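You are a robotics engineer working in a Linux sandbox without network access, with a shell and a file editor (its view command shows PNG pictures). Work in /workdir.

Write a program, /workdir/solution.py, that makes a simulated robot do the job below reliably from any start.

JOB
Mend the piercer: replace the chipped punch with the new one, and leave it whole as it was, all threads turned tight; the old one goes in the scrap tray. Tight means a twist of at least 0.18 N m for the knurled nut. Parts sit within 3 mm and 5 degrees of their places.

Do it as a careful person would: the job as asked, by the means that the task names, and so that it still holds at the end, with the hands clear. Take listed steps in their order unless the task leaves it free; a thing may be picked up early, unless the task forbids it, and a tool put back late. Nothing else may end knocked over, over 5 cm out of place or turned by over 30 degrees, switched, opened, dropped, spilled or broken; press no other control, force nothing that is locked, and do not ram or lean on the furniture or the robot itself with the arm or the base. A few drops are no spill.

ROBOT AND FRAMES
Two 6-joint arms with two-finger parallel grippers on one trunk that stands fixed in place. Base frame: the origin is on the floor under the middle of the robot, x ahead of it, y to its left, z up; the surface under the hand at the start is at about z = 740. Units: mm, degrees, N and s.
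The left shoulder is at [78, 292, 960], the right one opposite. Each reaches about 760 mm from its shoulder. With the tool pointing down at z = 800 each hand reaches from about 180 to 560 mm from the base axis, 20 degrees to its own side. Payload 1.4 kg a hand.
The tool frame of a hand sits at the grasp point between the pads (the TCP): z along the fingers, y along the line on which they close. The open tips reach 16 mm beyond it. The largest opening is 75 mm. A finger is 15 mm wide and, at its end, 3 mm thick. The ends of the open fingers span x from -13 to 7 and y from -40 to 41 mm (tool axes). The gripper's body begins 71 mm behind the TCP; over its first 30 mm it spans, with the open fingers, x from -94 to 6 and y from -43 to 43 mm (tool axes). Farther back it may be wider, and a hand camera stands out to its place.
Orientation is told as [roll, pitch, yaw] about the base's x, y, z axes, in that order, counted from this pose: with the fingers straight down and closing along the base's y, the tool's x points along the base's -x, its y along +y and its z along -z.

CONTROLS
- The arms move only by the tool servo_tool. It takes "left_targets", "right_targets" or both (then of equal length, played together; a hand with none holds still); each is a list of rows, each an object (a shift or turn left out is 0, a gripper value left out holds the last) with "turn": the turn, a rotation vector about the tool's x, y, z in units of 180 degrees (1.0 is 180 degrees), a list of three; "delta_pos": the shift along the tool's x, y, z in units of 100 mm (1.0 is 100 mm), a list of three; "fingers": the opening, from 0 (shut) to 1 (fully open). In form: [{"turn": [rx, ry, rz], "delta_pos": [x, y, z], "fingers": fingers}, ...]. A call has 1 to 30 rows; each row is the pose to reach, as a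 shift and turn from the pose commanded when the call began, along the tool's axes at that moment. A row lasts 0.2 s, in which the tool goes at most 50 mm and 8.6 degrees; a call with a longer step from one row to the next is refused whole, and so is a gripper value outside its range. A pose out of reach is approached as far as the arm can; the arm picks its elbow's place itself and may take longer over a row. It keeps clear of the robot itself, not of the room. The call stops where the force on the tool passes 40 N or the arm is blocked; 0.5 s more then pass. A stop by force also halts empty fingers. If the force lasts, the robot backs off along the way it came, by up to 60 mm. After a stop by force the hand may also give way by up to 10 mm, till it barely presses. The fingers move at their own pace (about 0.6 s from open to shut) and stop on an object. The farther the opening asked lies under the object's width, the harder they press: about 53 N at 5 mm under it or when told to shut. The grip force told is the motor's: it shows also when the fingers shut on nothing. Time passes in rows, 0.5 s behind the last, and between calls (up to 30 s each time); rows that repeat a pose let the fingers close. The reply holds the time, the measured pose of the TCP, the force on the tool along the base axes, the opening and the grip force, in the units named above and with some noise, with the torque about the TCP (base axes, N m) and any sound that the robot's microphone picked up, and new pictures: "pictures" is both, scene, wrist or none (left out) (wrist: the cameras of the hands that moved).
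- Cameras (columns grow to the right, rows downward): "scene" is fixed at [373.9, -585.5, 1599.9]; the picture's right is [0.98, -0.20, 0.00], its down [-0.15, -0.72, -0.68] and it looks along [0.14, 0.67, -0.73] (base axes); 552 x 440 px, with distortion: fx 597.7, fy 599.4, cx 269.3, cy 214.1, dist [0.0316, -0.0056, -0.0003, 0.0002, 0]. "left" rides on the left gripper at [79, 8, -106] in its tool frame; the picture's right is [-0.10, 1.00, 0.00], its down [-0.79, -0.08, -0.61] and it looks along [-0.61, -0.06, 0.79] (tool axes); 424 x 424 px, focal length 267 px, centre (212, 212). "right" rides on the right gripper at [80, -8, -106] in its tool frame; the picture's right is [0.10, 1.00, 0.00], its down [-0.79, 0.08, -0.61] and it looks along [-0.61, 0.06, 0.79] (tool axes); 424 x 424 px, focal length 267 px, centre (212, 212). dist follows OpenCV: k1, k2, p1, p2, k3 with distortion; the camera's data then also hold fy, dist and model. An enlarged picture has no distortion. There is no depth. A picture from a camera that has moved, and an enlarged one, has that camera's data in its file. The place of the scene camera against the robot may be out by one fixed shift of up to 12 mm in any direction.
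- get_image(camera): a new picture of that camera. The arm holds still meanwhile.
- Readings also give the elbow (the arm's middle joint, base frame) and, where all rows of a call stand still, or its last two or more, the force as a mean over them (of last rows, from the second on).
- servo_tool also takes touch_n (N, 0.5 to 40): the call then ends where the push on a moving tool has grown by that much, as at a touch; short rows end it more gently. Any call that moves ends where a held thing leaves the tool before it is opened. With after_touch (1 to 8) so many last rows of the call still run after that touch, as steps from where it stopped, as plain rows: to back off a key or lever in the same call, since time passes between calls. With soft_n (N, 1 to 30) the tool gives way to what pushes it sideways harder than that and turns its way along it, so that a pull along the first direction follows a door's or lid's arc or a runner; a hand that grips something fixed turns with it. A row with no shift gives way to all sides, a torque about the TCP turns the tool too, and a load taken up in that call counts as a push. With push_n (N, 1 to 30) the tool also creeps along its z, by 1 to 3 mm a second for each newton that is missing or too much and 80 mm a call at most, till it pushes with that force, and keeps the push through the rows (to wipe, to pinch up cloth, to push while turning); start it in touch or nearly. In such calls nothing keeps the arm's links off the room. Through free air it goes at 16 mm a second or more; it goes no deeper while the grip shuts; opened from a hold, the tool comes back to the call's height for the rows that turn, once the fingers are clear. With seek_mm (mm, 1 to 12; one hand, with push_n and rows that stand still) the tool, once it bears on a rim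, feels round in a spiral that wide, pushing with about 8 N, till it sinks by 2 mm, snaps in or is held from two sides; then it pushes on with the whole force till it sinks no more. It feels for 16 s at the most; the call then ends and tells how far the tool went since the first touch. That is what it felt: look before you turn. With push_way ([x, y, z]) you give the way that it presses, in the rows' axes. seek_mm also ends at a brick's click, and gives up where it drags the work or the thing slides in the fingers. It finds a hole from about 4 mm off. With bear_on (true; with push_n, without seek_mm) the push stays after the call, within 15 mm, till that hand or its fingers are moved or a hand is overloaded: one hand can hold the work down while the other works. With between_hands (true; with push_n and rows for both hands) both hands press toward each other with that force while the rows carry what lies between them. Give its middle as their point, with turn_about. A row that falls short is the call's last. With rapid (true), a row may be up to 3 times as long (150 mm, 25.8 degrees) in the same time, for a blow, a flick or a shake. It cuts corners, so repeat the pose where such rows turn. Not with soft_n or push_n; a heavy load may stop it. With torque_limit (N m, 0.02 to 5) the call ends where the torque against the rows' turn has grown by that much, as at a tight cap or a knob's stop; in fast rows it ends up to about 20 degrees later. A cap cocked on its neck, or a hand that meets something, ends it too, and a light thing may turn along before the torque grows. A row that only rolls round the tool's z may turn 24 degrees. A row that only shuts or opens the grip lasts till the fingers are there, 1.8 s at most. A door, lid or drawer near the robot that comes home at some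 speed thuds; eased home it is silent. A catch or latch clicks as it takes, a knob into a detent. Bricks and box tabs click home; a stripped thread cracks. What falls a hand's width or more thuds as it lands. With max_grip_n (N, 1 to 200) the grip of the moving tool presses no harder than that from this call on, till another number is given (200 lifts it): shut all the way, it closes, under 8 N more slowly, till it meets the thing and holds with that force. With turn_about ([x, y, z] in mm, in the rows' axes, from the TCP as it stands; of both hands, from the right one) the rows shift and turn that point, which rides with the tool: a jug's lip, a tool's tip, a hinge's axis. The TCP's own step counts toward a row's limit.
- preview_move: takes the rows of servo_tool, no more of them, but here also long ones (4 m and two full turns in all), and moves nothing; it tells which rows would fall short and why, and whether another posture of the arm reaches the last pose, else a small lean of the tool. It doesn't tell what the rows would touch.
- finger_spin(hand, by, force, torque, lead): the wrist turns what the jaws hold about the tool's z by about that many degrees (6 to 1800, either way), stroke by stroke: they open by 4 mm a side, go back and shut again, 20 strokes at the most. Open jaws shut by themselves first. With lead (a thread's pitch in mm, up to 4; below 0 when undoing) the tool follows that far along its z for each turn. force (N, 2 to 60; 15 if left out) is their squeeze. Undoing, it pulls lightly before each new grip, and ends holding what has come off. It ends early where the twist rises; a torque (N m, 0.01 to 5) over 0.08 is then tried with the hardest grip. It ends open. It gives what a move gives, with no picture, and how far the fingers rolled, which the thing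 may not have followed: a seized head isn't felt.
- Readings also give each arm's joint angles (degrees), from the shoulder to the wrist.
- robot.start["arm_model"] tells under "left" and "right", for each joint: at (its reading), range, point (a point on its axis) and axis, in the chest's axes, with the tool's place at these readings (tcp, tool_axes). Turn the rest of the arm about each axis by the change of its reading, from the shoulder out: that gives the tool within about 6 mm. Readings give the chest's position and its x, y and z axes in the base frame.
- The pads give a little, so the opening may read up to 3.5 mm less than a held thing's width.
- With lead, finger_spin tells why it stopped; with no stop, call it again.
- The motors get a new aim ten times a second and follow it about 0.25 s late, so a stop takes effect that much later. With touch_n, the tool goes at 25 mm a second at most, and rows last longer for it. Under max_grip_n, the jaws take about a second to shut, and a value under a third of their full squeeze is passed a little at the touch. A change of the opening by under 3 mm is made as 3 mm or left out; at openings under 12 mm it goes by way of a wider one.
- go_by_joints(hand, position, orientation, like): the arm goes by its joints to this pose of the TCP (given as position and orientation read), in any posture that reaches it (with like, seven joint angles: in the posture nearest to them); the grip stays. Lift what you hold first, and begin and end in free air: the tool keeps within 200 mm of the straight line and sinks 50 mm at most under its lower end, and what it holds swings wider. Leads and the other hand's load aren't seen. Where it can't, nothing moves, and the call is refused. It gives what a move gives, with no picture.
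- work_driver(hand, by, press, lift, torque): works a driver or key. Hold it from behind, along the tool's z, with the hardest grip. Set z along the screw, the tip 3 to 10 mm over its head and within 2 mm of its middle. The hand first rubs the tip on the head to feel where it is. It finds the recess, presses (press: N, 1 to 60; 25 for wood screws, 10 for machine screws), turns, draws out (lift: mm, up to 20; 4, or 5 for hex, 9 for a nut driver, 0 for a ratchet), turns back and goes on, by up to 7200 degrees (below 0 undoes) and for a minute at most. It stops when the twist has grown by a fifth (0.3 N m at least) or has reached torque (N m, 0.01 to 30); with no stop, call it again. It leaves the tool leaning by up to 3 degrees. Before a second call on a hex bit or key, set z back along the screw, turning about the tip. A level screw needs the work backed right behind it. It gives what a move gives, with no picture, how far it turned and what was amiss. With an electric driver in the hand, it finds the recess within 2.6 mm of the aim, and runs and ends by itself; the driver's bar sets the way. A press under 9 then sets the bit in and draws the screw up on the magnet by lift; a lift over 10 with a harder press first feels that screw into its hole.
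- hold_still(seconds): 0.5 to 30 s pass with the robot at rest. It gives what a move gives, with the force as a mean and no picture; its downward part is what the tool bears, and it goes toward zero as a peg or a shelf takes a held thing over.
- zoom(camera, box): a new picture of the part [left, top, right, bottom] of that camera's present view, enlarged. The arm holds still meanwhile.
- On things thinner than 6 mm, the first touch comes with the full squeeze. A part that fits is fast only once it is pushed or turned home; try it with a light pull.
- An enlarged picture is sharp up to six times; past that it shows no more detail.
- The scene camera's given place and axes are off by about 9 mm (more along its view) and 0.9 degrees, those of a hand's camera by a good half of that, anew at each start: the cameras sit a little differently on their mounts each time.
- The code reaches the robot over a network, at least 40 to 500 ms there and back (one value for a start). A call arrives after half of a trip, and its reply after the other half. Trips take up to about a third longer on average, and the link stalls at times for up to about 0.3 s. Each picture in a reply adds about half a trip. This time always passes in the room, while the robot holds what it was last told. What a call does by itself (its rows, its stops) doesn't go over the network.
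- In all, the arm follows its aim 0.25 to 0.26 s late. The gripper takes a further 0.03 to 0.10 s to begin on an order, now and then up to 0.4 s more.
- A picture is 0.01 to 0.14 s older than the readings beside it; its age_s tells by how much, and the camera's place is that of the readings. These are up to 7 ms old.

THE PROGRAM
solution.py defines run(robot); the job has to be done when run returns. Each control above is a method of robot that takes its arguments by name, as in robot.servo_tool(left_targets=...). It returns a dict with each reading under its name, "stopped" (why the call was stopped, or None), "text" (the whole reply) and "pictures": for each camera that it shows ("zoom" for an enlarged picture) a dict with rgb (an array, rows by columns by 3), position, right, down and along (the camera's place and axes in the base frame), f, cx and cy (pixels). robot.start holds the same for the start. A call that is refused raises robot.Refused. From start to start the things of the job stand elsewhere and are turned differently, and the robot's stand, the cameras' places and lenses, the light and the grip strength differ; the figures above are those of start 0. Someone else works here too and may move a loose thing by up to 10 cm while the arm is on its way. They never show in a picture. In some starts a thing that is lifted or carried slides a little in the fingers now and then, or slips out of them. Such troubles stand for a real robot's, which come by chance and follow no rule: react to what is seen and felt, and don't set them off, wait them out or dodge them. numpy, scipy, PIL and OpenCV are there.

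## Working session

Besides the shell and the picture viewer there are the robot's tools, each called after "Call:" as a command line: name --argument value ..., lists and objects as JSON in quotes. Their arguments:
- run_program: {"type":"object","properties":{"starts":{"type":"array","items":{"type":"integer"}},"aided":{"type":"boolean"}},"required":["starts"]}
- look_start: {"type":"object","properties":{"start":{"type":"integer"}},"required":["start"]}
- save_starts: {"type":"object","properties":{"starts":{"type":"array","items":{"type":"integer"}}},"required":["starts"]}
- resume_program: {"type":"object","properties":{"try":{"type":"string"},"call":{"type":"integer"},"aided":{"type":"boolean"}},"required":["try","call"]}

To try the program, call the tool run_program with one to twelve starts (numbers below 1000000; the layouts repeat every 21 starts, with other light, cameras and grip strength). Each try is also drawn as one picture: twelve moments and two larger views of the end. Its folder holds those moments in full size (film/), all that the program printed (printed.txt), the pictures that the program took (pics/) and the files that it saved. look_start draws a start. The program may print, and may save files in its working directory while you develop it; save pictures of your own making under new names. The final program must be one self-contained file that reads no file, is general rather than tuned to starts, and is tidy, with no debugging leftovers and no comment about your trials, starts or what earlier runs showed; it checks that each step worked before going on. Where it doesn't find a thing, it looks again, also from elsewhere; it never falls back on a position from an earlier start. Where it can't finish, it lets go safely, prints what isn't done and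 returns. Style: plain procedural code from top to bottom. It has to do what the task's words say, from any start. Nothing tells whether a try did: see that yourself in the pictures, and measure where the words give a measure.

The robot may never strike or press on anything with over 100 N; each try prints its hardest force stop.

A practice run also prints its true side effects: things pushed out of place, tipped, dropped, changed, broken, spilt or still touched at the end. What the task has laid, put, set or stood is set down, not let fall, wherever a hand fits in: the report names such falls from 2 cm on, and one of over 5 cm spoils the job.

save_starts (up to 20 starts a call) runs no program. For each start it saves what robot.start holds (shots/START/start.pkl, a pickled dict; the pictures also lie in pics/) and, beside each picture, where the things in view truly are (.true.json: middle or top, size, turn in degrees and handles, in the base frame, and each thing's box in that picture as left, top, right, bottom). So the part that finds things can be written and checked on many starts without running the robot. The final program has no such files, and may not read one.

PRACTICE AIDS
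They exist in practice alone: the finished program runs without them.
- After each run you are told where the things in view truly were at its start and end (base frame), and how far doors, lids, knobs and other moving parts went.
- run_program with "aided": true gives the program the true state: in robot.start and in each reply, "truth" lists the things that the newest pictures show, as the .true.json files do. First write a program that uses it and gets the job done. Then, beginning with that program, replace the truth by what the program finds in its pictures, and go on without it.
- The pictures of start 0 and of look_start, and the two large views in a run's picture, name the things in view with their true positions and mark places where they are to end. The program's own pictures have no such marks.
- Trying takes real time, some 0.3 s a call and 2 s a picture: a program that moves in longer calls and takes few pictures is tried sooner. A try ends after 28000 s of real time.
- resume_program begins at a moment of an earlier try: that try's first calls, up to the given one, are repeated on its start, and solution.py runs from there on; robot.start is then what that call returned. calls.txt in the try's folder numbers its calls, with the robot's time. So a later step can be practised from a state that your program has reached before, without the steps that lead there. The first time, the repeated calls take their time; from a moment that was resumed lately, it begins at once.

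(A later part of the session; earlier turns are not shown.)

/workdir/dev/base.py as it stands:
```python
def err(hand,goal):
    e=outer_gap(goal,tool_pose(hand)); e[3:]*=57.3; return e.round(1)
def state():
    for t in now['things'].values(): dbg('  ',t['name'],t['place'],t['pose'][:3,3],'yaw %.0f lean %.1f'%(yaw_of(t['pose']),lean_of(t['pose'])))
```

```bash
cd /workdir && ls && wc -l src/*.py dev/*.py && cat dev/mk.sh
```

```text
__pycache__
dev
mine
pics
runs
shots
solution.py
src
start0
    94 src/10_head.py
    76 src/20_shapes.py
   192 src/30_sight.py
   216 src/40_arm.py
   153 src/50_look.py
   115 src/60_reach.py
   217 src/70_handle.py
   106 src/80_nuts.py
    52 src/90_run.py
    14 dev/a13.py
    19 dev/b1.py
    28 dev/ba.py
     4 dev/base.py
    20 dev/e1.py
    30 dev/e10.py
     6 dev/e11.py
     6 dev/e12.py
    25 dev/e13.py
    24 dev/e14.py
    20 dev/e2.py
    18 dev/e3.py
    16 dev/e4.py
    21 dev/e5.py
    40 dev/e6.py
    21 dev/e7.py
    21 dev/e8.py
    40 dev/e9.py
     4 dev/full.py
    16 dev/g0.py
     1 dev/g0b.py
    11 dev/g1.py
    48 dev/harness.py
    21 dev/k0.py
    18 dev/kin.py
    60 dev/lib.py
    34 dev/lib0.py
    32 dev/m0.py
    26 dev/p1.py
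  1277 dev/solution_019.py
     6 dev/sub.py
    23 dev/t1.py
    11 dev/t2.py
    39 dev/t3.py
    28 dev/t4.py
    16 dev/t5.py
    25 dev/t6.py
    18 dev/t7.py
    15 dev/tile.py
   222 dev/v0.py
  3545 total
#!/bin/bash
# mk.sh [experiment]: builds solution.py
cd /workdir; if [ -z "$1" ]; then cat src/*.py > solution.py; else cat src/*.py dev/harness.py dev/base.py dev/$1.py > solution.py; fi; python3 -m py_compile solution.py
```

```bash
cd /workdir && cat src/10_head.py src/20_shapes.py src/30_sight.py
```

```text
"""Mends the piercer: nuts off, plate off, punch changed, plate on, nuts on and tight.

Lengths are in mm. Poses are 4 x 4 matrices. Unless a name says otherwise they are in the bench frame: its origin
lies on the board under the middle of the punch holder, y runs along the holder and z points up.
"""
import cv2
import numpy as np
from scipy.spatial import ConvexHull, cKDTree
from scipy.spatial.transform import Rotation

HANDS = ('left', 'right')
FINGERS_DOWN = np.diag([-1.0, 1.0, -1.0])
UP = np.array([0.0, 0.0, 1.0])

WOOD, PAINT, STEEL, BRASS = (122, 88, 62), (195, 142, 22), (142, 139, 128), (160, 120, 38)
BLACK, RUST, RED, PINE = (42, 41, 40), (120, 66, 44), (170, 50, 38), (190, 145, 90)

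SEEN, FOUND = 0.38, 0.5
SPARE = 16.0

now = {}


# ---------------------------------------------------------------- poses

def turn(vector):
    return cv2.Rodrigues(np.array(vector, float))[0]


def turn_vector(axes):
    return Rotation.from_matrix(axes).as_rotvec()


def frame(position=(0, 0, 0), axes=None):
    pose = np.eye(4)
    pose[:3, 3] = position
    if axes is not None:
        pose[:3, :3] = axes
    return pose


def upright(x, y, z=0.0, yaw=0.0):
    return frame((x, y, z), turn(UP * np.radians(yaw)))


def inverse(pose):
    return frame(-pose[:3, :3].T @ pose[:3, 3], pose[:3, :3].T)


def carry(pose, points):
    return np.asarray(points, float) @ pose[:3, :3].T + pose[:3, 3]


def nudge(pose, step):
    """Shifts and turns a pose along its own axes."""
    return pose @ frame(step[:3], turn(step[3:]))


def gap(pose, other):
    """The step that nudges pose to other."""
    between = inverse(pose) @ other
    return np.r_[between[:3, 3], turn_vector(between[:3, :3])]


def outer_gap(pose, other):
    """The shift and turn from pose to other, along the axes that both are told in."""
    return np.r_[other[:3, 3] - pose[:3, 3], turn_vector(other[:3, :3] @ pose[:3, :3].T)]


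def raised(pose, height):
    return frame(UP * height) @ pose


def unit(vectors):
    return vectors / np.maximum(np.linalg.norm(vectors, axis=-1, keepdims=True), 1e-9)


def yaw_of(pose):
    return np.degrees(np.arctan2(-pose[0, 1], pose[1, 1]))


def lean_of(pose):
    return np.degrees(np.arccos(np.clip(pose[2, 2], -1, 1)))


def spread(*sizes):
    """A covariance from three sizes in mm and three in degrees."""
    return np.diag(np.r_[sizes[:3], np.radians(sizes[3:])] ** 2)


def firm(*sizes):
    return np.linalg.inv(spread(*sizes))


# ---------------------------------------------------------------- shapes of the parts and of the hand

def line(start, end, step):
    """Points along a straight edge, each with the edge's direction."""
    start, end = np.array(start, float), np.array(end, float)
    count = max(1, int(np.linalg.norm(end - start) / step + 0.37))
    share = (np.arange(count)[:, None] + 0.5) / count
    return np.c_[start + share * (end - start), np.tile(unit(end - start), (count, 1))]


def ring(y, z, radius, step):
    count = max(10, int(2 * np.pi * radius / step + 0.37))
    angle = np.arange(count) * 2 * np.pi / count
    cos, sin = np.cos(angle), np.sin(angle)
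    return np.c_[radius * cos, y + radius * sin, z + 0 * cos, -sin, cos, 0 * cos]


def hull(corners, colour, edges=(), holes=()):
    planes = np.unique(np.round(ConvexHull(corners).equations, 7), axis=0)
    return dict(planes=planes, colour=colour, holes=holes, edges=np.vstack([np.zeros((0, 6)), *edges]))


def slab(width, length, bottom, top, colour, corner=0.5, holes=(), at=(0, 0)):
    """A plate with cut corners and with round holes, given as (y, radius), on its middle line."""
    x, y = width / 2, length / 2
    rim = [(x, corner - y), (x, y - corner), (x - corner, y), (corner - x, y)]
    rim = [np.add(at, np.multiply(side, spot)) for side in (1, -1) for spot in rim]
    edges = [line((*a, z), (*b, z), 4.0 if np.hypot(*(a - b)) > 85 else 2.0)
             for a, b in zip(rim, rim[1:] + rim[:1]) for z in (bottom, top) if np.hypot(*(a - b)) > 3]
    return hull([(*spot, z) for spot in rim for z in (bottom, top)], colour, edges, holes)


def lathe(profile, colour, rims, y=0.0, step=2.0):
    """A turned shape from (radius, z) pairs; rims picks the pairs that show as edges."""
    edges = [ring(y, profile[k][1], profile[k][0], step) for k in rims]
    return dict(profile=profile, colour=colour, y=y, step=step, edges=np.vstack([np.zeros((0, 6)), *edges]))


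def finger_tips(opening):
    solids = []
    for side in (-1, 1):
        corners = np.array([(6, 0, 16), (-6.7, 0, 16), (-41.4, 1.35, -25), (6, 1.35, -25),
                            (6, 2.7, 16), (-6.7, 2.7, 16), (-41.4, 3.5, -25), (6, 10, -25)])
        corners[:, 1] = side * (corners[:, 1] + opening / 2)
        edges = [line(corners[0], corners[1], 1.0), line(corners[1], corners[2], 2.0), line(corners[0], corners[4], 0.45),
                 line(corners[4], (corners[4] + corners[7]) / 2, 1.0)]
        solids.append(hull(corners, BLACK, edges))
    return solids


def gripper(opening):
    """The gripper, a little oversize, for what it hides or may touch."""
    tip = [(6.5, -0.3, 17), (-7.5, -0.3, 17), (6.5, 3.5, 17), (-7.5, 3.5, 17), (6.5, 10, -15), (6.5, -0.3, -71), (-84, -0.3, -71)]
    root = [(6.5, 0, -3), (6.5, 7, -3), (-23, 0, -3), (6.5, 0, -71), (6.5, 48, -71), (-84, 0, -71), (-84, 48, -71)]
    solids = [hull([(x, side * (y + opening / 2), z) for x, y, z in part], BLACK) for side in (-1, 1) for part in (tip, root)]
    return solids + [hull([(x, y, z) for x in (-94, 9) for y in (-60, 60) for z in (-62, -100)], BLACK)]


HAND_CAMERA = slab(110, 50, -135, -98, BLACK, at=(55, 0))

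STUDS, POCKETS = (-84.0, 84.0), (-36.0, 0.0, 36.0)
POCKET_FLOOR, BLOCK_TOP, PLATE_TOP, THREAD_TOP, STUD_TOP, PUNCH_TOP = 12.0, 20.0, 30.0, 37.5, 47.0, 68.0

HOLDER = ([slab(80.1, 210.2, 0, 11.1, PAINT), slab(71, 199.2, 11.1, BLOCK_TOP, STEEL, 2, [(y, 12.8) for y in POCKETS])]
          + [lathe([(12.8, 12), (12.8, BLOCK_TOP)], STEEL, [1], y) for y in POCKETS]
          + [lathe([(3.95, BLOCK_TOP), (3.95, 45), (2.5, STUD_TOP), (0, STUD_TOP)], STEEL, [0], y) for y in STUDS]
          + [lathe([(12, 12), (12, 19.5), (8.8, 19.5), (8.8, 49.6), (2, 55.2), (2, 67.8), (0, 67.8)], BLACK, [1, 3, 5], y) for y in (-36, 36)])
PLATE_HOLES = [(y, 9.7) for y in POCKETS] + [(y, 4.9) for y in STUDS]
PLATE = [slab(43.6, 196.2, 0, 10, STEEL, 3, PLATE_HOLES)] + [lathe([(radius, 0), (radius, 10)], STEEL, [1], y) for y, radius in PLATE_HOLES]
NUT = [lathe([(4.3, 0), (8, 0), (8, 4.8), (12.67, 4.8), (12.67, 15), (4.3, 15), (4.3, 0)], BRASS, [1, 3, 4, 5], step=1.2)]
NEW_PUNCH = [lathe([(0, 0), (12, 0), (12, 7.5), (8.8, 7.5), (8.8, 44), (7.5, 50), (7.5, 56), (0, 56)], STEEL, [1, 2, 6], step=1.5)]
OLD_PUNCH = [lathe([(0, 0), (12, 0), (12, 7.5), (8.7, 7.5), (8.7, 44), (7.3, 51), (0, 51)], RUST, [1, 2], step=1.5)]
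TRAY = [slab(100, 129.3, 5, 24.5, RED, 5, [(y, 44) for y in (-15, 0, 15)]), hull([(x, y, z) for x in (-46, 46) for y in (-61, 61) for z in (0, 4)], RED)]
STAND = [slab(44, 44, 0, 12, PINE, holes=[(0, 13)]), slab(40, 40, 0, 4, PINE), lathe([(13, 4), (13, 12)], PINE, [1])]


# ---------------------------------------------------------------- fitting shapes to the edges in a picture

LUM, TAU = 0.6, 0.025


def outline(solids, eye):
    """All edge points of the solids, with the sides of the turned ones as the eye sees them."""
    found = [solid['edges'] for solid in solids]
    for solid in solids:
        profile = solid.get('profile', [])
        for (r0, z0), (r1, z1) in zip(profile, profile[1:]):
            if z1 - z0 < 2.5:
                continue
            x, y = eye[0], eye[1] - solid['y']
            grazing = (r0 + (r1 - r0) / (z1 - z0) * (eye[2] - z0)) / np.hypot(x, y)
            if abs(grazing) < 1:
                for angle in np.arctan2(y, x) + np.array([-1, 1]) * np.arccos(grazing):
                    cos, sin = np.cos(angle), np.sin(angle)
                    found.append(line((r0 * cos, solid['y'] + r0 * sin, z0), (r1 * cos, solid['y'] + r1 * sin, z1), solid['step']))
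    return np.vstack(found)


def surface_hits(solid, eye, rays):
    """For each surface of a solid: how far each ray goes to it, and how level it is there."""
    if 'planes' in solid:
        normals, offsets = solid['planes'][:, :3], solid['planes'][:, 3]
        slope = rays @ normals.T
        far = -(normals @ eye + offsets) / np.where(np.abs(slope) < 1e-9, 1e-9, slope)
        entry = np.where(slope <= -1e-9, far, -np.inf)
        depth = entry.max(1)
        hit = (depth > 0) & (depth < np.where(slope > -1e-9, far, np.inf).min(1))
        spot = eye + np.where(hit, depth, 0)[:, None] * rays
        for y, radius in solid['holes']:
            hit &= np.hypot(spot[:, 0], spot[:, 1] - y) > radius
        return [(np.where(hit, depth, np.inf), np.abs(normals[entry.argmax(1), 2]))]
    eye, hits = eye - (0, solid['y'], 0), []
    for (r0, z0), (r1, z1) in zip(solid['profile'], solid['profile'][1:]):
        if z0 == z1:
            depth = (z0 - eye[2]) / (rays[:, 2] + 1e-12)
            radius = np.hypot(*(eye[:2] + depth[:, None] * rays[:, :2]).T)
            hits.append((np.where((depth > 0) & ((radius - r0) * (radius - r1) <= 0), depth, np.inf), 1.0))
            continue
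        taper = (r1 - r0) / (z1 - z0)
        base, grow = r0 + taper * (eye[2] - z0), taper * rays[:, 2]
        a = (rays[:, :2] ** 2).sum(1) - grow ** 2 + 1e-12
        b = rays[:, :2] @ eye[:2] - base * grow
        square = b * b - a * (eye[:2] @ eye[:2] - base * base)
        for sign in (-1, 1):
            depth = (sign * np.sqrt(np.abs(square)) - b) / a
            z = eye[2] + depth * rays[:, 2]
            hit = (square > 0) & (depth > 0) & ((z - z0) * (z - z1) <= 0)
            hits.append((np.where(hit, depth, np.inf), abs(taper) / np.hypot(1, taper)))
    return hits


def cast(things, rays):
    """What each ray meets first among things, given as (solids, pose in the camera): depth, colour and index."""
    nearest, which = np.full(len(rays), np.inf), np.full(len(rays), -1)
    colour = np.tile(np.array(WOOD, float), (len(rays), 1))
    for index, (solids, pose) in enumerate(things):
        eye, local = inverse(pose)[:3, 3], rays @ pose[:3, :3]
        for solid in solids:
            for depth, level in surface_hits(solid, eye, local):
                nearer = depth < nearest
                if nearer.any():
                    nearest[nearer], which[nearer] = depth[nearer], index
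                    colour[nearer] = np.broadcast_to(0.6 + 0.4 * level, depth.shape)[nearer, None] * solid['colour']
    return nearest, colour, which


def project(picture, points):
    return points[..., :2] / np.maximum(points[..., 2:], 1.0) * picture['f'] + (picture['cx'] - 0.5, picture['cy'] - 0.5)


def rays_through(picture, pixels):
    return np.c_[(pixels - (picture['cx'] - 0.5, picture['cy'] - 0.5)) / picture['f'], np.ones(len(pixels))]


def in_picture(picture, points, border=4):
    pixels, size = project(picture, points), np.array(picture['rgb'].shape[1::-1])
    return (points[..., 2] > 30) & (pixels > border).all(-1) & (pixels < size - 1 - border).all(-1)


def sample(image, pixels):
    flat = pixels.reshape(len(pixels), -1, 2).astype(np.float32)
    return cv2.remap(image, flat, None, cv2.INTER_LINEAR, borderMode=cv2.BORDER_REPLICATE).reshape(*pixels.shape[:-1], -1)


def smooth(picture, blur):
    return cv2.GaussianBlur(picture['rgb'].astype(np.float32), (0, 0), blur)


def relative(change, colour):
    """A change of colour as a share of that colour; brightness counts for less than hue, as it depends on the light."""
    change = change / (colour + 15)
    return change - LUM * change.mean(-1, keepdims=True)


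def visible_edges(picture, things, others):
    """The edge points of things that should show: their places in the camera, normals and changes of colour."""
    points, ahead = [], []
    for solids, pose in things:
        samples = outline(solids, inverse(pose)[:3, 3])
        points.append(carry(pose, samples[:, :3]))
        ahead.append(carry(pose, samples[:, :3] + 0.1 * samples[:, 3:]))
    points, ahead = np.vstack(points), np.vstack(ahead)
    inside = in_picture(picture, points)
    points, pixels = points[inside], project(picture, points[inside])
    along = unit(project(picture, ahead[inside]) - pixels)
    normal = np.c_[-along[:, 1], along[:, 0]]
    side = np.clip(0.4 * picture['f'] / points[:, 2:], 0.6, 3) * normal
    depth, colour, _ = cast(things + others, rays_through(picture, np.vstack([pixels - side, pixels, pixels + side])))
    depth, colour = np.split(depth, 3), np.split(colour, 3)
    contrast = relative(colour[2] - colour[0], (colour[2] + colour[0]) / 2)
    shows = (depth[1] > points[:, 2] - 1.0) & (np.linalg.norm(contrast, axis=1) > 0.04)
    return points[shows], normal[shows], unit(contrast[shows])


def response(change, contrast):
    """How strong a change of colour is, counted only as far as it is the expected one."""
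    agree = np.maximum((change * contrast).sum(-1), 0)
    return agree * (agree / (np.linalg.norm(change, axis=-1) + 1e-6)) ** 2


def nearby_edges(image, pixels, normal, contrast, reach):
    """The three best edges along each normal: their offsets in pixels and their weights."""
    offsets = np.arange(-reach - 1, reach + 1.01, 0.5)
    across = pixels[:, None] + offsets[:, None] * normal[:, None]
    along = np.c_[normal[:, 1], -normal[:, 0]][:, None]
    profile = np.mean([sample(image, across + step * along) for step in (-1.2, 0, 1.2)], 0)
    change = relative(profile[:, 2:] - profile[:, :-2], profile.mean(1, keepdims=True))
    strength = response(change, contrast[:, None])
    before, middle, after = strength[:, :-2], strength[:, 1:-1], strength[:, 2:]
    peak = np.where((middle > before) & (middle >= after), middle, 0)
    place = offsets[2:-2] + np.where(peak > 0, 0.25 * (before - after) / np.minimum(before + after - 2 * middle, -1e-6), 0)
    best = np.argsort(-peak, axis=1)[:, :3]
    peak = np.take_along_axis(peak, best, 1)
    return np.take_along_axis(place, best, 1), peak ** 2 / (peak ** 2 + TAU ** 2)


def placed(group, pose):
    return [(solids, pose @ within) for solids, within in group]


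def likely_shifts(picture, group, pose, others, reach, count):
    """The pose, moved across the picture by up to reach mm to where its edges match best."""
    points, normal, contrast = visible_edges(picture, placed(group, pose), others)
    if len(points) < 10:
        return [pose]
    scale = picture['f'] / points[:, 2].mean()
    stride = max(1.5, reach * scale / 14)
    steps = np.arange(-reach * scale, reach * scale + 0.1, stride)
    grid = project(picture, points)[:, None, None] + np.stack(np.meshgrid(steps, steps), -1)
    image, side = smooth(picture, stride), stride * normal[:, None, None]
    before, after = sample(image, grid - side), sample(image, grid + side)
    strength = response(relative(after - before, (after + before) / 2), contrast[:, None, None])
    score = (strength / (strength + 2 * TAU)).mean(0).astype(np.float32)
    rows, columns = np.nonzero(score >= cv2.dilate(score, np.ones((3, 3))))
    best = np.argsort(-score[rows, columns])[:count]
    return [frame((steps[columns[k]] / scale, steps[rows[k]] / scale, 0)) @ pose for k in best]


def snap(picture, group, pose, others, prior, firmness, widths):
    """Draws a pose onto the picture's edges, within ever narrower widths in pixels."""
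    image = smooth(picture, 0.7)
    for width in widths:
        points, normal, contrast = visible_edges(picture, placed(group, pose), others)
        if len(points) < 12:
            return dict(pose=pose, score=0.0, count=0, information=np.zeros((6, 6)))
        offset, strength = nearby_edges(image, project(picture, points), normal, contrast, 2.5 * width + 1)
        by_shift = np.c_[normal, -(normal * points[:, :2]).sum(1) / points[:, 2]] * (picture['f'] / points[:, 2:]) @ pose[:3, :3]
        slope = np.c_[by_shift, np.cross(carry(inverse(pose), points), by_shift)]
        step = np.zeros(6)
        for _ in range(4):
            match = strength * np.exp(-0.5 * ((offset - (slope @ step)[:, None]) / width) ** 2)
            weight = match / (match.sum(1, keepdims=True) + 0.15) / (2 * width) ** 2
            information = slope.T @ (slope * weight.sum(1)[:, None])
            step = np.linalg.solve(information + firmness, slope.T @ (weight * offset).sum(1) - firmness @ gap(prior, pose))
        pose = nudge(pose, step)
    return dict(pose=pose, score=match.max(1).mean(), count=len(points), information=information)


def fit(picture, group, guess, others, firmness, reach=0.0, tries=2):
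    """Fits a rigid group, given as (solids, pose within the group), near a guess of its pose in the camera.

    The score tells what share of its edges was found.
    """
    starts = likely_shifts(picture, group, guess, others, reach, tries) if reach else [guess]
    fits = [snap(picture, group, start, others, guess, firmness, (6, 4, 2.5, 1.5, 1.0)) for start in starts]
    return snap(picture, group, max(fits, key=lambda found: found['score'])['pose'], others, guess, firmness, (1.0, 1.0))
```

```bash
cd /workdir && cat src/40_arm.py src/50_look.py src/60_reach.py
```

```text
# ---------------------------------------------------------------- the arms

JOINTS = [0, 1, 3, 4, 5, 6]
RUN_UP = np.radians([1.2, 1.5, 1.8, -1.7, 1.5, 1.5])


def read_pose(hand):
    reading = now['reading']
    axes = Rotation.from_euler('xyz', reading[hand + '_orientation'], degrees=True).as_matrix() @ FINGERS_DOWN
    return frame(reading[hand + '_position'], axes)


def opening(hand):
    return now['reading'][hand + '_gripper_width']


def set_up_arm(hand, start):
    model, chest = start['arm_model'][hand], np.array(start['chest position'])
    now[hand] = dict(
        name=hand, at=np.radians(model['at'])[JOINTS], limits=np.radians(model['range'])[JOINTS],
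        points=np.array(model['point'])[JOINTS] + chest, axes=unit(np.array(model['axis'])[JOINTS]),
        tool=frame(model['tcp'] + chest, turn(turn_vector(np.transpose(model['tool_axes'])))),
        errors=np.zeros(6), play=np.zeros(6), way=np.zeros(6), aim=read_pose(hand), agreed=False, held=None,
        sag=np.radians([0, -0.25, 0, 0, 0, 0]), drag=np.radians([0.35, 1.15, 0.3, 0.35, 0.45, 0.45]))
    now[hand]['limits'][2, 0] = np.radians(14)


def forward(hand, joints):
    """The tool's pose in the base frame at these joint angles, and its change with each of them."""
    arm, moved = now[hand], np.eye(4)
    points, axes = np.empty((6, 3)), np.empty((6, 3))
    for k, (point, axis) in enumerate(zip(arm['points'], arm['axes'])):
        points[k], axes[k] = carry(moved, point), moved[:3, :3] @ axis
        swing = turn(axis * (joints[k] - arm['at'][k]))
        moved = moved @ frame(point - swing @ point, swing)
    pose = moved @ arm['tool']
    return pose, np.vstack([np.cross(axes, pose[:3, 3] - points).T, axes.T])


def backward(hand, pose, joints, limits=(-np.inf, np.inf)):
    """The joint angles nearest to those given that put the tool at a pose of the base frame, and what is missed."""
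    weights = np.array([1, 1, 1, 100, 100, 100])
    for _ in range(40):
        reached, slopes = forward(hand, joints)
        missed, slopes = outer_gap(reached, pose) * weights, slopes * weights[:, None]
        pull = slopes.T @ missed
        slopes = slopes * ~((joints <= limits[0]) & (pull < 0) | (joints >= limits[1]) & (pull > 0))
        step = np.linalg.solve(slopes.T @ slopes + 20 * np.eye(6), slopes.T @ missed)
        joints = np.clip(joints + step * 0.35 / max(0.35, np.abs(step).max()), *limits)
        if np.abs(step).max() < 2e-5:
            break
    return joints, np.abs(missed).max()


def read_joints(hand):
    return backward(hand, read_pose(hand), np.radians(now['reading'][hand + '_joint angles'])[JOINTS])[0]


def pose_at(hand, joints):
    """Where the tool truly is at these readings, going by what the hand's camera has seen of the holder."""
    arm = now[hand]
    return inverse(arm['bench']) @ forward(hand, joints + arm['errors'] + arm['play'])[0]


def tool_pose(hand):
    return pose_at(hand, read_joints(hand))


def joints_for(hand, pose, near):
    """The joint readings at which the tool truly has this pose, or comes nearest to it, and what is missed."""
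    arm = now[hand]
    off = arm['errors'] + arm['play']
    joints, missed = backward(hand, arm['bench'] @ pose, near + off, arm['limits'].T + off + np.radians([[3], [-3]]))
    return joints - off, missed


def learn_arm(hand, seen, doubt):
    """Takes in a sighting of the tool's true pose, with its covariance along the bench's axes.

    It refines the joints' lasting errors and the bench's place before this arm; the rest is put down to play.
    """
    arm, joints = now[hand], read_joints(hand)
    bench_axes = np.kron(np.eye(2), arm['bench'][:3, :3])
    looseness = np.diag(np.radians([0.25, 0.25, 0.35, 0.35, 0.25, 0.25]) ** 2)
    doubt = bench_axes @ doubt @ bench_axes.T
    pose, slopes = forward(hand, joints + arm['errors'])
    by_bench = np.zeros((6, 4))
    by_bench[:3, :3], by_bench[:, 3] = np.eye(3), np.r_[np.cross(UP, pose[:3, 3] - arm['bench'][:3, 3]), UP]
    by_all, noise = np.c_[slopes, -by_bench], slopes @ looseness @ slopes.T + doubt
    gain = arm['doubt'] @ by_all.T @ np.linalg.inv(by_all @ arm['doubt'] @ by_all.T + noise + spread(0.5, 0.5, 0.5, 0.2, 0.2, 0.2))
    change = gain @ outer_gap(pose, arm['bench'] @ seen)
    arm['doubt'] = arm['doubt'] - gain @ by_all @ arm['doubt']
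    arm['errors'] = arm['errors'] + change[:6]
    arm['bench'] = nudge(frame(change[6:9]) @ arm['bench'], np.r_[0, 0, 0, UP * change[9]])
    pose, slopes = forward(hand, joints + arm['errors'])
    arm['play'] = looseness @ slopes.T @ np.linalg.solve(noise, outer_gap(pose, arm['bench'] @ seen))


def between(start, end, stride, angle):
    """Even steps from start to end, of at most stride mm and angle degrees."""
    step = gap(start, end)
    count = int(np.ceil(max(1, np.linalg.norm(step[:3]) / stride, np.degrees(np.linalg.norm(step[3:])) / angle)))
    return [nudge(start, step * k / count) for k in range(1, count + 1)]


def lose_aim(hand):
    """The robot has changed its aim by itself: takes it to be where the arm has come to rest."""
    arm = now[hand]
    arm.update(aim=forward(hand, read_joints(hand) + arm['sag'])[0], way=np.zeros(6), agreed=False)


def agree_aim(hand):
    """Rows count from the robot's last aim, so this sets that aim to the one that is kept here. Needs free air."""
    arm = now[hand]
    angles = Rotation.from_matrix(arm['aim'][:3, :3] @ FINGERS_DOWN).as_euler('xyz', degrees=True)
    before = read_pose(hand)
    now['reading'] = now['robot'].go_by_joints(hand=hand, position=arm['aim'][:3, 3].tolist(), orientation=angles.tolist(),
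                                               like=list(now['reading'][hand + '_joint angles']))
    dbg('agree', outer_gap(before, read_pose(hand))[:3], outer_gap(arm['aim'], read_pose(hand))[:3])
    arm.update(way=np.zeros(6), agreed=True)


def send(hand, aims, width=None, **options):
    """Plays aims, poses of the base frame, one a row; says whether they were played as given."""
    arm = now[hand]
    aims = [pose for start, end in zip([arm['aim']] + aims, aims) for pose in between(start, end, 48, 8.4)]
    fingers = {} if width is None else {'fingers': float(np.clip(width / 75, 0, 1))}
    for first in range(0, len(aims), 30):
        part = aims[first:first + 30]
        steps = [gap(arm['aim'], pose) for pose in part]
        rows = [{'delta_pos': (step[:3] / 100).tolist(), 'turn': (step[3:] / np.pi).tolist(), **fingers} for step in steps]
        now['reading'] = now['robot'].servo_tool(**{hand + '_targets': rows}, **options)
        arm['aim'] = part[-1]
        if now['reading']['stopped'] or 'out of reach' in now['reading']['text']:
            lose_aim(hand)
            return False
    return True


def follow(hand, poses, width=None, rest=1, trust=0.3, **options):
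    """Leads the tool through true poses, one a row, aiming each joint ahead by its sag and by its friction's drag.

    What a joint falls short is learnt with that trust; it is 0 for a move that touches something.
    """
    arm = now[hand]
    joints = turning = read_joints(hand)
    aims, way, run = [], arm['way'], np.zeros(6)
    for pose in poses:
        joints = joints_for(hand, pose, joints)[0]
        step = (joints - turning) * (np.abs(joints - turning) > np.radians(0.15))
        run = np.where(step * way < 0, 0, run) + np.abs(step)
        way, turning = np.where(step, np.sign(step), way), turning + step
        aims.append(forward(hand, joints + arm['sag'] + way * arm['drag'])[0])
    arm['way'] = way
    done = send(hand, aims + aims[-1:] * rest, width, **options)
    if done and trust:
        short, moved = joints - read_joints(hand), run > np.radians(0.6)
        usual = np.clip(short, -0.009, 0.009)
        arm['sag'] = arm['sag'] + trust * usual * moved + (short - usual)
        arm['drag'] = np.clip(arm['drag'] + 0.1 * usual * way * moved, 0.002, 0.04)
        dbg2('short', np.degrees(short), way * moved, 'sag', np.degrees(arm['sag']), 'drag', np.degrees(arm['drag']))
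    return done


def settle(hand, pose):
    """Comes down to a pose with every joint running up slowly from the same side, which repeats best."""
    joints = joints_for(hand, pose, read_joints(hand))[0]
    shares = (0.5, 1, 1, 0.83, 0.67, 0.5, 0.33, 0.17, 0)
    return follow(hand, [pose_at(hand, joints - share * RUN_UP) for share in shares], trust=0.7)


def relax(hand):
    """Aims at where the tool is, so that it presses on nothing."""
    arm = now[hand]
    arm['way'] = np.zeros(6)
    return send(hand, [forward(hand, read_joints(hand) + arm['sag'])[0]])


def move(hand, *poses, stride=30.0, **options):
    """Goes through true poses in straight lines, and eases off toward the last."""
    stops = [tool_pose(hand), *poses]
    path = [pose for start, end in zip(stops, stops[1:]) for pose in between(start, end, stride, 7)]
    ease = gap(path[-1], ([stops[0]] + path)[-2])
    if np.linalg.norm(ease[:3]) > 6 or np.linalg.norm(ease[3:]) > np.radians(3):
        path[-1:] = [nudge(path[-1], ease * share) for share in (0.5, 0.25, 0.08, 0)]
    return follow(hand, path, **options)


def set_fingers(hand, width, **options):
    return send(hand, [now[hand]['aim']], width, **options)


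def hand_pose(point, yaw, tilt):
    """The tool pose that has the middle of the fingertips at a point, facing yaw and leaning forward by tilt."""
    axes = turn(UP * np.radians(yaw)) @ turn((0, -np.radians(tilt), 0)) @ FINGERS_DOWN
    return frame(np.asarray(point, float) - axes @ (0, 0, 16), axes)


def heading(hand, point):
    """The yaw that faces from the hand's shoulder to a point."""
    arm = now[hand]
    x, y, _ = np.asarray(point, float) - carry(inverse(arm['bench']), arm['points'][0])
    return np.degrees(np.arctan2(y, x))


def slack(hand, pose):
    """By how many degrees the joint that is nearest to its end stays off it at a pose; negative if out of reach."""
    arm = now[hand]
    side = np.sign(arm['axes'][0][2])
    facing = heading(hand, pose[:3, 3])
    near = np.radians([side * facing, 50, 65, 50, 90, side * ((facing - yaw_of(pose) + 180) % 360 - 180)])
    joints, missed = joints_for(hand, pose, near)
    room = np.degrees(np.minimum(joints - arm['limits'][:, 0], arm['limits'][:, 1] - joints)) - 3
    return -missed if missed > 0.5 else (room * (1, 1, 0.5, 1, 1, 1)).min()


# ---------------------------------------------------------------- looking

def camera_in_tool(hand, picture):
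    """The camera's given pose in the tool frame, from a picture that came with the present reading."""
    axes = turn(turn_vector(np.c_[picture['right'], picture['down'], picture['along']]))
    return inverse(read_pose(hand)) @ frame(picture['position'], axes)


def take_picture(hand, points=None):
    """A picture of the hand's camera; with points of the tool frame, enlarged to show just them."""
    arm, robot = now[hand], now['robot']
    now['reading'] = robot.hold_still(seconds=0.5)
    if points is None:
        return robot.get_image(camera=hand)['pictures'][hand]
    pixels = project(arm['lens'], carry(inverse(arm['camera']), points))
    size = np.array(arm['lens']['rgb'].shape[1::-1])
    half = np.clip(np.ptp(pixels, axis=0).max() / 2, size.min() / 4, size.min() / 2)
    middle = np.clip((pixels.min(0) + pixels.max(0)) / 2, half, size - half)
    return robot.zoom(camera=hand, box=[int(edge) for edge in np.r_[middle - half, middle + half]])['pictures']['zoom']


def find_fingertips(hand):
    """Finds how the camera truly sits on the hand, from the open fingertips in its picture."""
    arm = now[hand]
    picture = take_picture(hand, [(x, y, z) for x, z in ((20, 25), (-40, -10)) for y in (-56, 56)])
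    tips, given = [(finger_tips(opening(hand)), np.eye(4))], inverse(arm['camera'])
    fits = [fit(picture, tips, frame((0, 0, depth)) @ given, [], firm(6, 6, 6, 0.03, 0.03, 0.03), 12) for depth in (-10, 0, 10)]
    best = max(fits, key=lambda found: found['score'])
    if best['score'] > 0.55:
        arm['camera'] = inverse(best['pose'])
    return best['score'] > 0.55


def things_at(places, leave_out=None):
    return [(thing['solids'], thing['pose']) for thing in now['things'].values() if thing['place'] in places and thing is not leave_out]


def standing(leave_out=None):
    """All that is known to stand on the bench, as (solids, pose)."""
    return [(HOLDER, np.eye(4))] + things_at(('holder', 'board'), leave_out)


def edge_points(things):
    return np.vstack([carry(pose, outline(solids, np.array([-400.0, 0, 200]))[:, :3]) for solids, pose in things])


def in_front(hand, leave_out=None):
    """The gripper and what it holds, in the camera's frame."""
    tool, held = inverse(now[hand]['camera']), now[hand]['held']
    return [(gripper(opening(hand)), tool)] + ([(held['solids'], tool @ held['grip'])] if held and held is not leave_out else [])


def bench_in_camera(hand):
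    return inverse(tool_pose(hand) @ now[hand]['camera'])


def sight_holder(hand, picture, doubt):
    """Corrects the hand's pose by the holder as a picture shows it; doubt is how far off the pose may be."""
    firmness, view = firm(2 * doubt, 2 * doubt, 2 * doubt, doubt / 4, doubt / 4, doubt / 4), bench_in_camera(hand)
    group, others = [(HOLDER, np.eye(4))] + things_at(['holder']), in_front(hand) + placed(things_at(['board']), view)
    found = fit(picture, group, view, others, firmness, 1.5 * doubt, 2 if doubt < 10 else 5)
    if found['score'] < 0.5 or found['count'] < 120:
        return False
    seen = inverse(now[hand]['camera'] @ found['pose'])
    lever = np.eye(6)
    lever[:3, 3:] = np.cross(np.eye(3), seen[:3, 3]).T
    learn_arm(hand, seen, lever @ np.linalg.inv(found['information'] + firmness) @ lever.T)
    now[hand]['seen from'] = read_pose(hand)
    return True


def look(hand):
    """Takes a picture, and corrects the hand's pose if it shows the holder."""
    arm, picture = now[hand], take_picture(hand)
    since = gap(arm['seen from'], read_pose(hand))
    doubt = min(20, 4 + 0.07 * np.linalg.norm(since[:3]) + 6 * np.linalg.norm(since[3:]))
    arm['sighted'] = sight_holder(hand, picture, doubt) or doubt < 14 and sight_holder(hand, picture, 20)
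    return picture


def sight(hand, picture, thing, guess, firmness, reach=0.0):
    """The pose of a thing near a guess, as a picture shows it, and the score of that."""
    view = bench_in_camera(hand)
    others = in_front(hand, thing) + placed(standing(thing), view)
    found = fit(picture, [(thing['solids'], np.eye(4))], view @ guess, others, firmness, reach)
    return inverse(view) @ found['pose'], found['score'] * min(1, found['count'] / 40)


def sight_grip(hand):
    """Finds how the held thing sits in the fingers, and says whether it was seen there."""
    thing = now[hand]['held']
    middle = edge_points([(thing['solids'], thing['grip'])])
    picture = take_picture(hand, np.vstack([middle - 6, middle + 6]))
    pose, score = sight(hand, picture, thing, tool_pose(hand) @ thing['grip'], firm(5, 2, 5, 1, 4, 1), 6)
    if score > SEEN:
        thing['grip'] = inverse(tool_pose(hand)) @ pose
    return score > SEEN


def likeness(picture, colour):
    """How much each pixel's hue is like that of a colour, from 0 to 1."""
    shares = smooth(picture, 0.8) + 6
    shares = shares / shares.sum(2, keepdims=True) - np.divide(colour, sum(colour))
    return np.exp(-0.5 * (shares ** 2).sum(2) / 0.07 ** 2).astype(np.float32)


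def mean_at(picture, image, points):
    return (sample(image, project(picture, points))[..., 0] * in_picture(picture, points)).mean(1)


def search_holder(hand, picture):
    """Searches a wide view for the holder's yellow rim round its grey top, and puts the bench frame there."""
    arm = now[hand]
    base = inverse(arm['bench'] @ tool_pose(hand) @ arm['camera'])
    rim = [(x, y, 8) for x in (-39, 39) for y in range(-100, 101, 10)] + [(x, y, 8) for x in range(-30, 31, 10) for y in (-103, 103)]
    top = [(x, y, 25) for x in (-18, 18) for y in range(-70, 71, 14)]
    yellow = cv2.GaussianBlur(cv2.dilate(likeness(picture, PAINT), np.ones((7, 7))), (0, 0), 2)
    grey = cv2.GaussianBlur(likeness(picture, STEEL), (0, 0), 2)
    spots = np.array([(x, y, arm['bench'][2, 3]) for x in range(380, 680, 5) for y in range(-300, 300, 5)], float)
    tries = []
    for yaw in range(-45, 46, 3):
        score = np.prod([mean_at(picture, image, carry(base, spots[:, None] + carry(upright(0, 0, 0, yaw), points)))
                         for image, points in ((yellow, rim), (grey, top))], 0)
        tries.append((score.max(), yaw, spots[score.argmax()]))
    _, yaw, spot = max(tries, key=lambda tried: tried[0])
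    arm['bench'] = upright(*spot, yaw)
    return sight_holder(hand, picture, 16)


def search(hand, picture, thing):
    """Searches a wide view for a loose thing, first by its colour and then by its edges; says whether it is there."""
    view, size = bench_in_camera(hand), picture['rgb'].shape[1::-1]
    pixels = np.stack(np.meshgrid(*[np.arange(1.5, length, 4) for length in size]), -1)
    known = cast(in_front(hand) + placed(standing(thing), view), rays_through(picture, pixels.reshape(-1, 2)))[2] >= 0
    known = cv2.resize(cv2.dilate(known.reshape(pixels.shape[:2]).astype(np.float32), np.ones((3, 3))), size)
    points = edge_points([(thing['solids'], np.eye(4))])
    points = 0.75 * points[::len(points) // 30] + 0.25 * points.mean(0)
    match = likeness(picture, thing['solids'][0]['colour']) ** 2
    match = (cv2.GaussianBlur(match, (0, 0), 1.5) - cv2.GaussianBlur(match, (0, 0), 0.5 * np.ptp(points, axis=0).max())) * (1 - known)
    spots = np.array([(x, y, 0) for x in range(-165, 126, 5) for y in range(-275, 276, 5)], float)
    scores = np.array([mean_at(picture, match, carry(view, spots[:, None] + carry(stance, points))) for stance in thing['stances']])
    found = []
    while len(found) < 4 and scores.max() > 0.08:
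        stance, spot = np.unravel_index(scores.argmax(), scores.shape)
        scores[:, np.linalg.norm(spots - spots[spot], axis=1) < 25] = 0
        found.append(sight(hand, picture, thing, frame(spots[spot]) @ thing['stances'][stance], firm(10, 10, 2, 0.5, 0.5, 10), 8))
    pose, score = max(found, key=lambda tried: tried[1], default=(None, 0))
    dbg('search', thing['name'], score, None if pose is None else pose[:3, 3])
    if score > FOUND:
        thing.update(place='board', pose=pose)
    return score > FOUND


# ---------------------------------------------------------------- getting about

class Stuck(Exception):
    pass


def side_of(hand):
    return 1 if hand == 'left' else -1


def tips(pose):
    return carry(pose, (0, 0, 16))


def level(pose):
    return upright(*pose[:3, 3], yaw_of(pose))


def aloft(hand, pose):
    """The pose, raised till the fingers and their load pass over everything."""
    held = now[hand]['held']
    lowest = min(tips(pose)[2], edge_points([(held['solids'], pose @ held['grip'])])[:, 2].min() if held else np.inf)
    return raised(pose, max(0.0, PUNCH_TOP + 19 - lowest))


def rise(hand):
    """Lifts the hand straight up till it is clear of everything."""
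    goal = aloft(hand, tool_pose(hand))
    for _ in range(3):
        if goal[2, 3] - tool_pose(hand)[2, 3] > 7:
            move(hand, goal, stride=8)
            dbg2('rose', outer_gap(goal, tool_pose(hand)))
    if not now[hand]['agreed'] and not now[hand]['held']:
        agree_aim(hand)


def park(hand):
    if not now[hand]['parked']:
        rise(hand)
        move(hand, hand_pose((-190, 330 * side_of(hand), 200), -10 * side_of(hand), 5), stride=40)
    now[hand]['parked'] = True


def travel(hand, pose, width=None):
    """Brings the hand to a place above a pose, with the other hand out of the way."""
    park(HANDS[hand == 'left'])
    now[hand]['parked'] = False
    rise(hand)
    move(hand, aloft(hand, pose), width=width)


def view_pose(hand, x, y):
    """A pose from which the hand's camera sees the board round a spot, past the fingers."""
    facing = heading(hand, (x, y, 0))
    for tilt in range(10, 41, 5):
        slant, pose = np.radians(tilt + 18), hand_pose((0, 0, 0), facing, tilt)
        eye = carry(upright(x, y, 0, facing), (-320 * np.sin(slant), 0, 320 * np.cos(slant)))
        pose = frame(eye - (pose @ now[hand]['camera'])[:3, 3]) @ pose
        if slack(hand, pose) > 5:
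            break
    return pose


def clearance(pose, width, points):
    """How near the gripper and its camera come to points."""
    points = carry(inverse(pose), points[points[:, 2] > tips(pose)[2] - 3])
    return min((points @ solid['planes'][:, :3].T + solid['planes'][:, 3]).max(1).min(initial=99)
               for solid in gripper(width) + [HAND_CAMERA])


def ease(hand, pose, width, points):
    """How easily the hand takes a pose: 1 is with room to spare for joints and fingers, below 0 not at all."""
    return min(1.0, slack(hand, pose) / 10, slack(hand, raised(pose, 50)) / 5, (clearance(pose, width, points) - 1) / 6)


def easiest(hand, thing, pose, grip):
    """How easily a hand holds a thing at a pose, and that pose turned the best way that the thing's roundness allows."""
    points, facing = edge_points(standing(thing)), heading(hand, pose[:3, 3])
    points = points[points[:, 2] > pose[2, 3] + 2]
    turns = [pose @ upright(0, 0, 0, yaw) for yaw in thing['turns']]
    aside = [abs((yaw_of(turned @ inverse(grip)) - facing + 180) % 360 - 180) for turned in turns]
    best, chosen = -99.0, pose
    for k in np.argsort(aside):
        if aside[k] < 115 and best < 1 - aside[k] / 400:
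            value = ease(hand, turns[k] @ inverse(grip), thing['width'] + SPARE, points) - aside[k] / 400
            best, chosen = (value, turns[k]) if value > best else (best, chosen)
    return best, chosen


def grip_of(thing, tilt, across=0):
    """The pose of a thing in the tool frame, when the hand takes it leaning by tilt."""
    return inverse(hand_pose((0, 0, thing['depth'] + 6 * np.sin(np.radians(tilt))), across, tilt))


def plan_move(thing, target):
    """The best way to take a thing to a target: its ease, the hand, the grip, and the thing's pose as that grip meets it."""
    best = (-999.0, None, None, None)
    for tilt in range(10, 41, 5):
        for hand in HANDS:
            for across in thing['sides']:
                grip = grip_of(thing, tilt, across)
                here, start = easiest(hand, thing, thing['pose'], grip)
                if here - tilt / 80 > best[0]:
                    value = min(here, easiest(hand, thing, target, grip)[0]) - tilt / 80
                    best = (value, hand, grip, start) if value > best[0] else best
    return best


def free_spot(thing, y):
    """An upright pose for a thing on the near strip of the board, close to y and well clear of all else."""
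    others, own = cKDTree(edge_points(standing(thing))[:, :2]), edge_points([(thing['solids'], np.eye(4))])[::3, :2]
    spots = [(a, b) for a in range(-135, -70, 10) for b in range(-240, 241, 10) if abs(b) + own[:, 1].max() < 260]
    return upright(*min(spots, key=lambda spot: np.hypot(spot[0] + 105, spot[1] - y) - 20 * min(35, others.query(own + spot)[0].min())))
```

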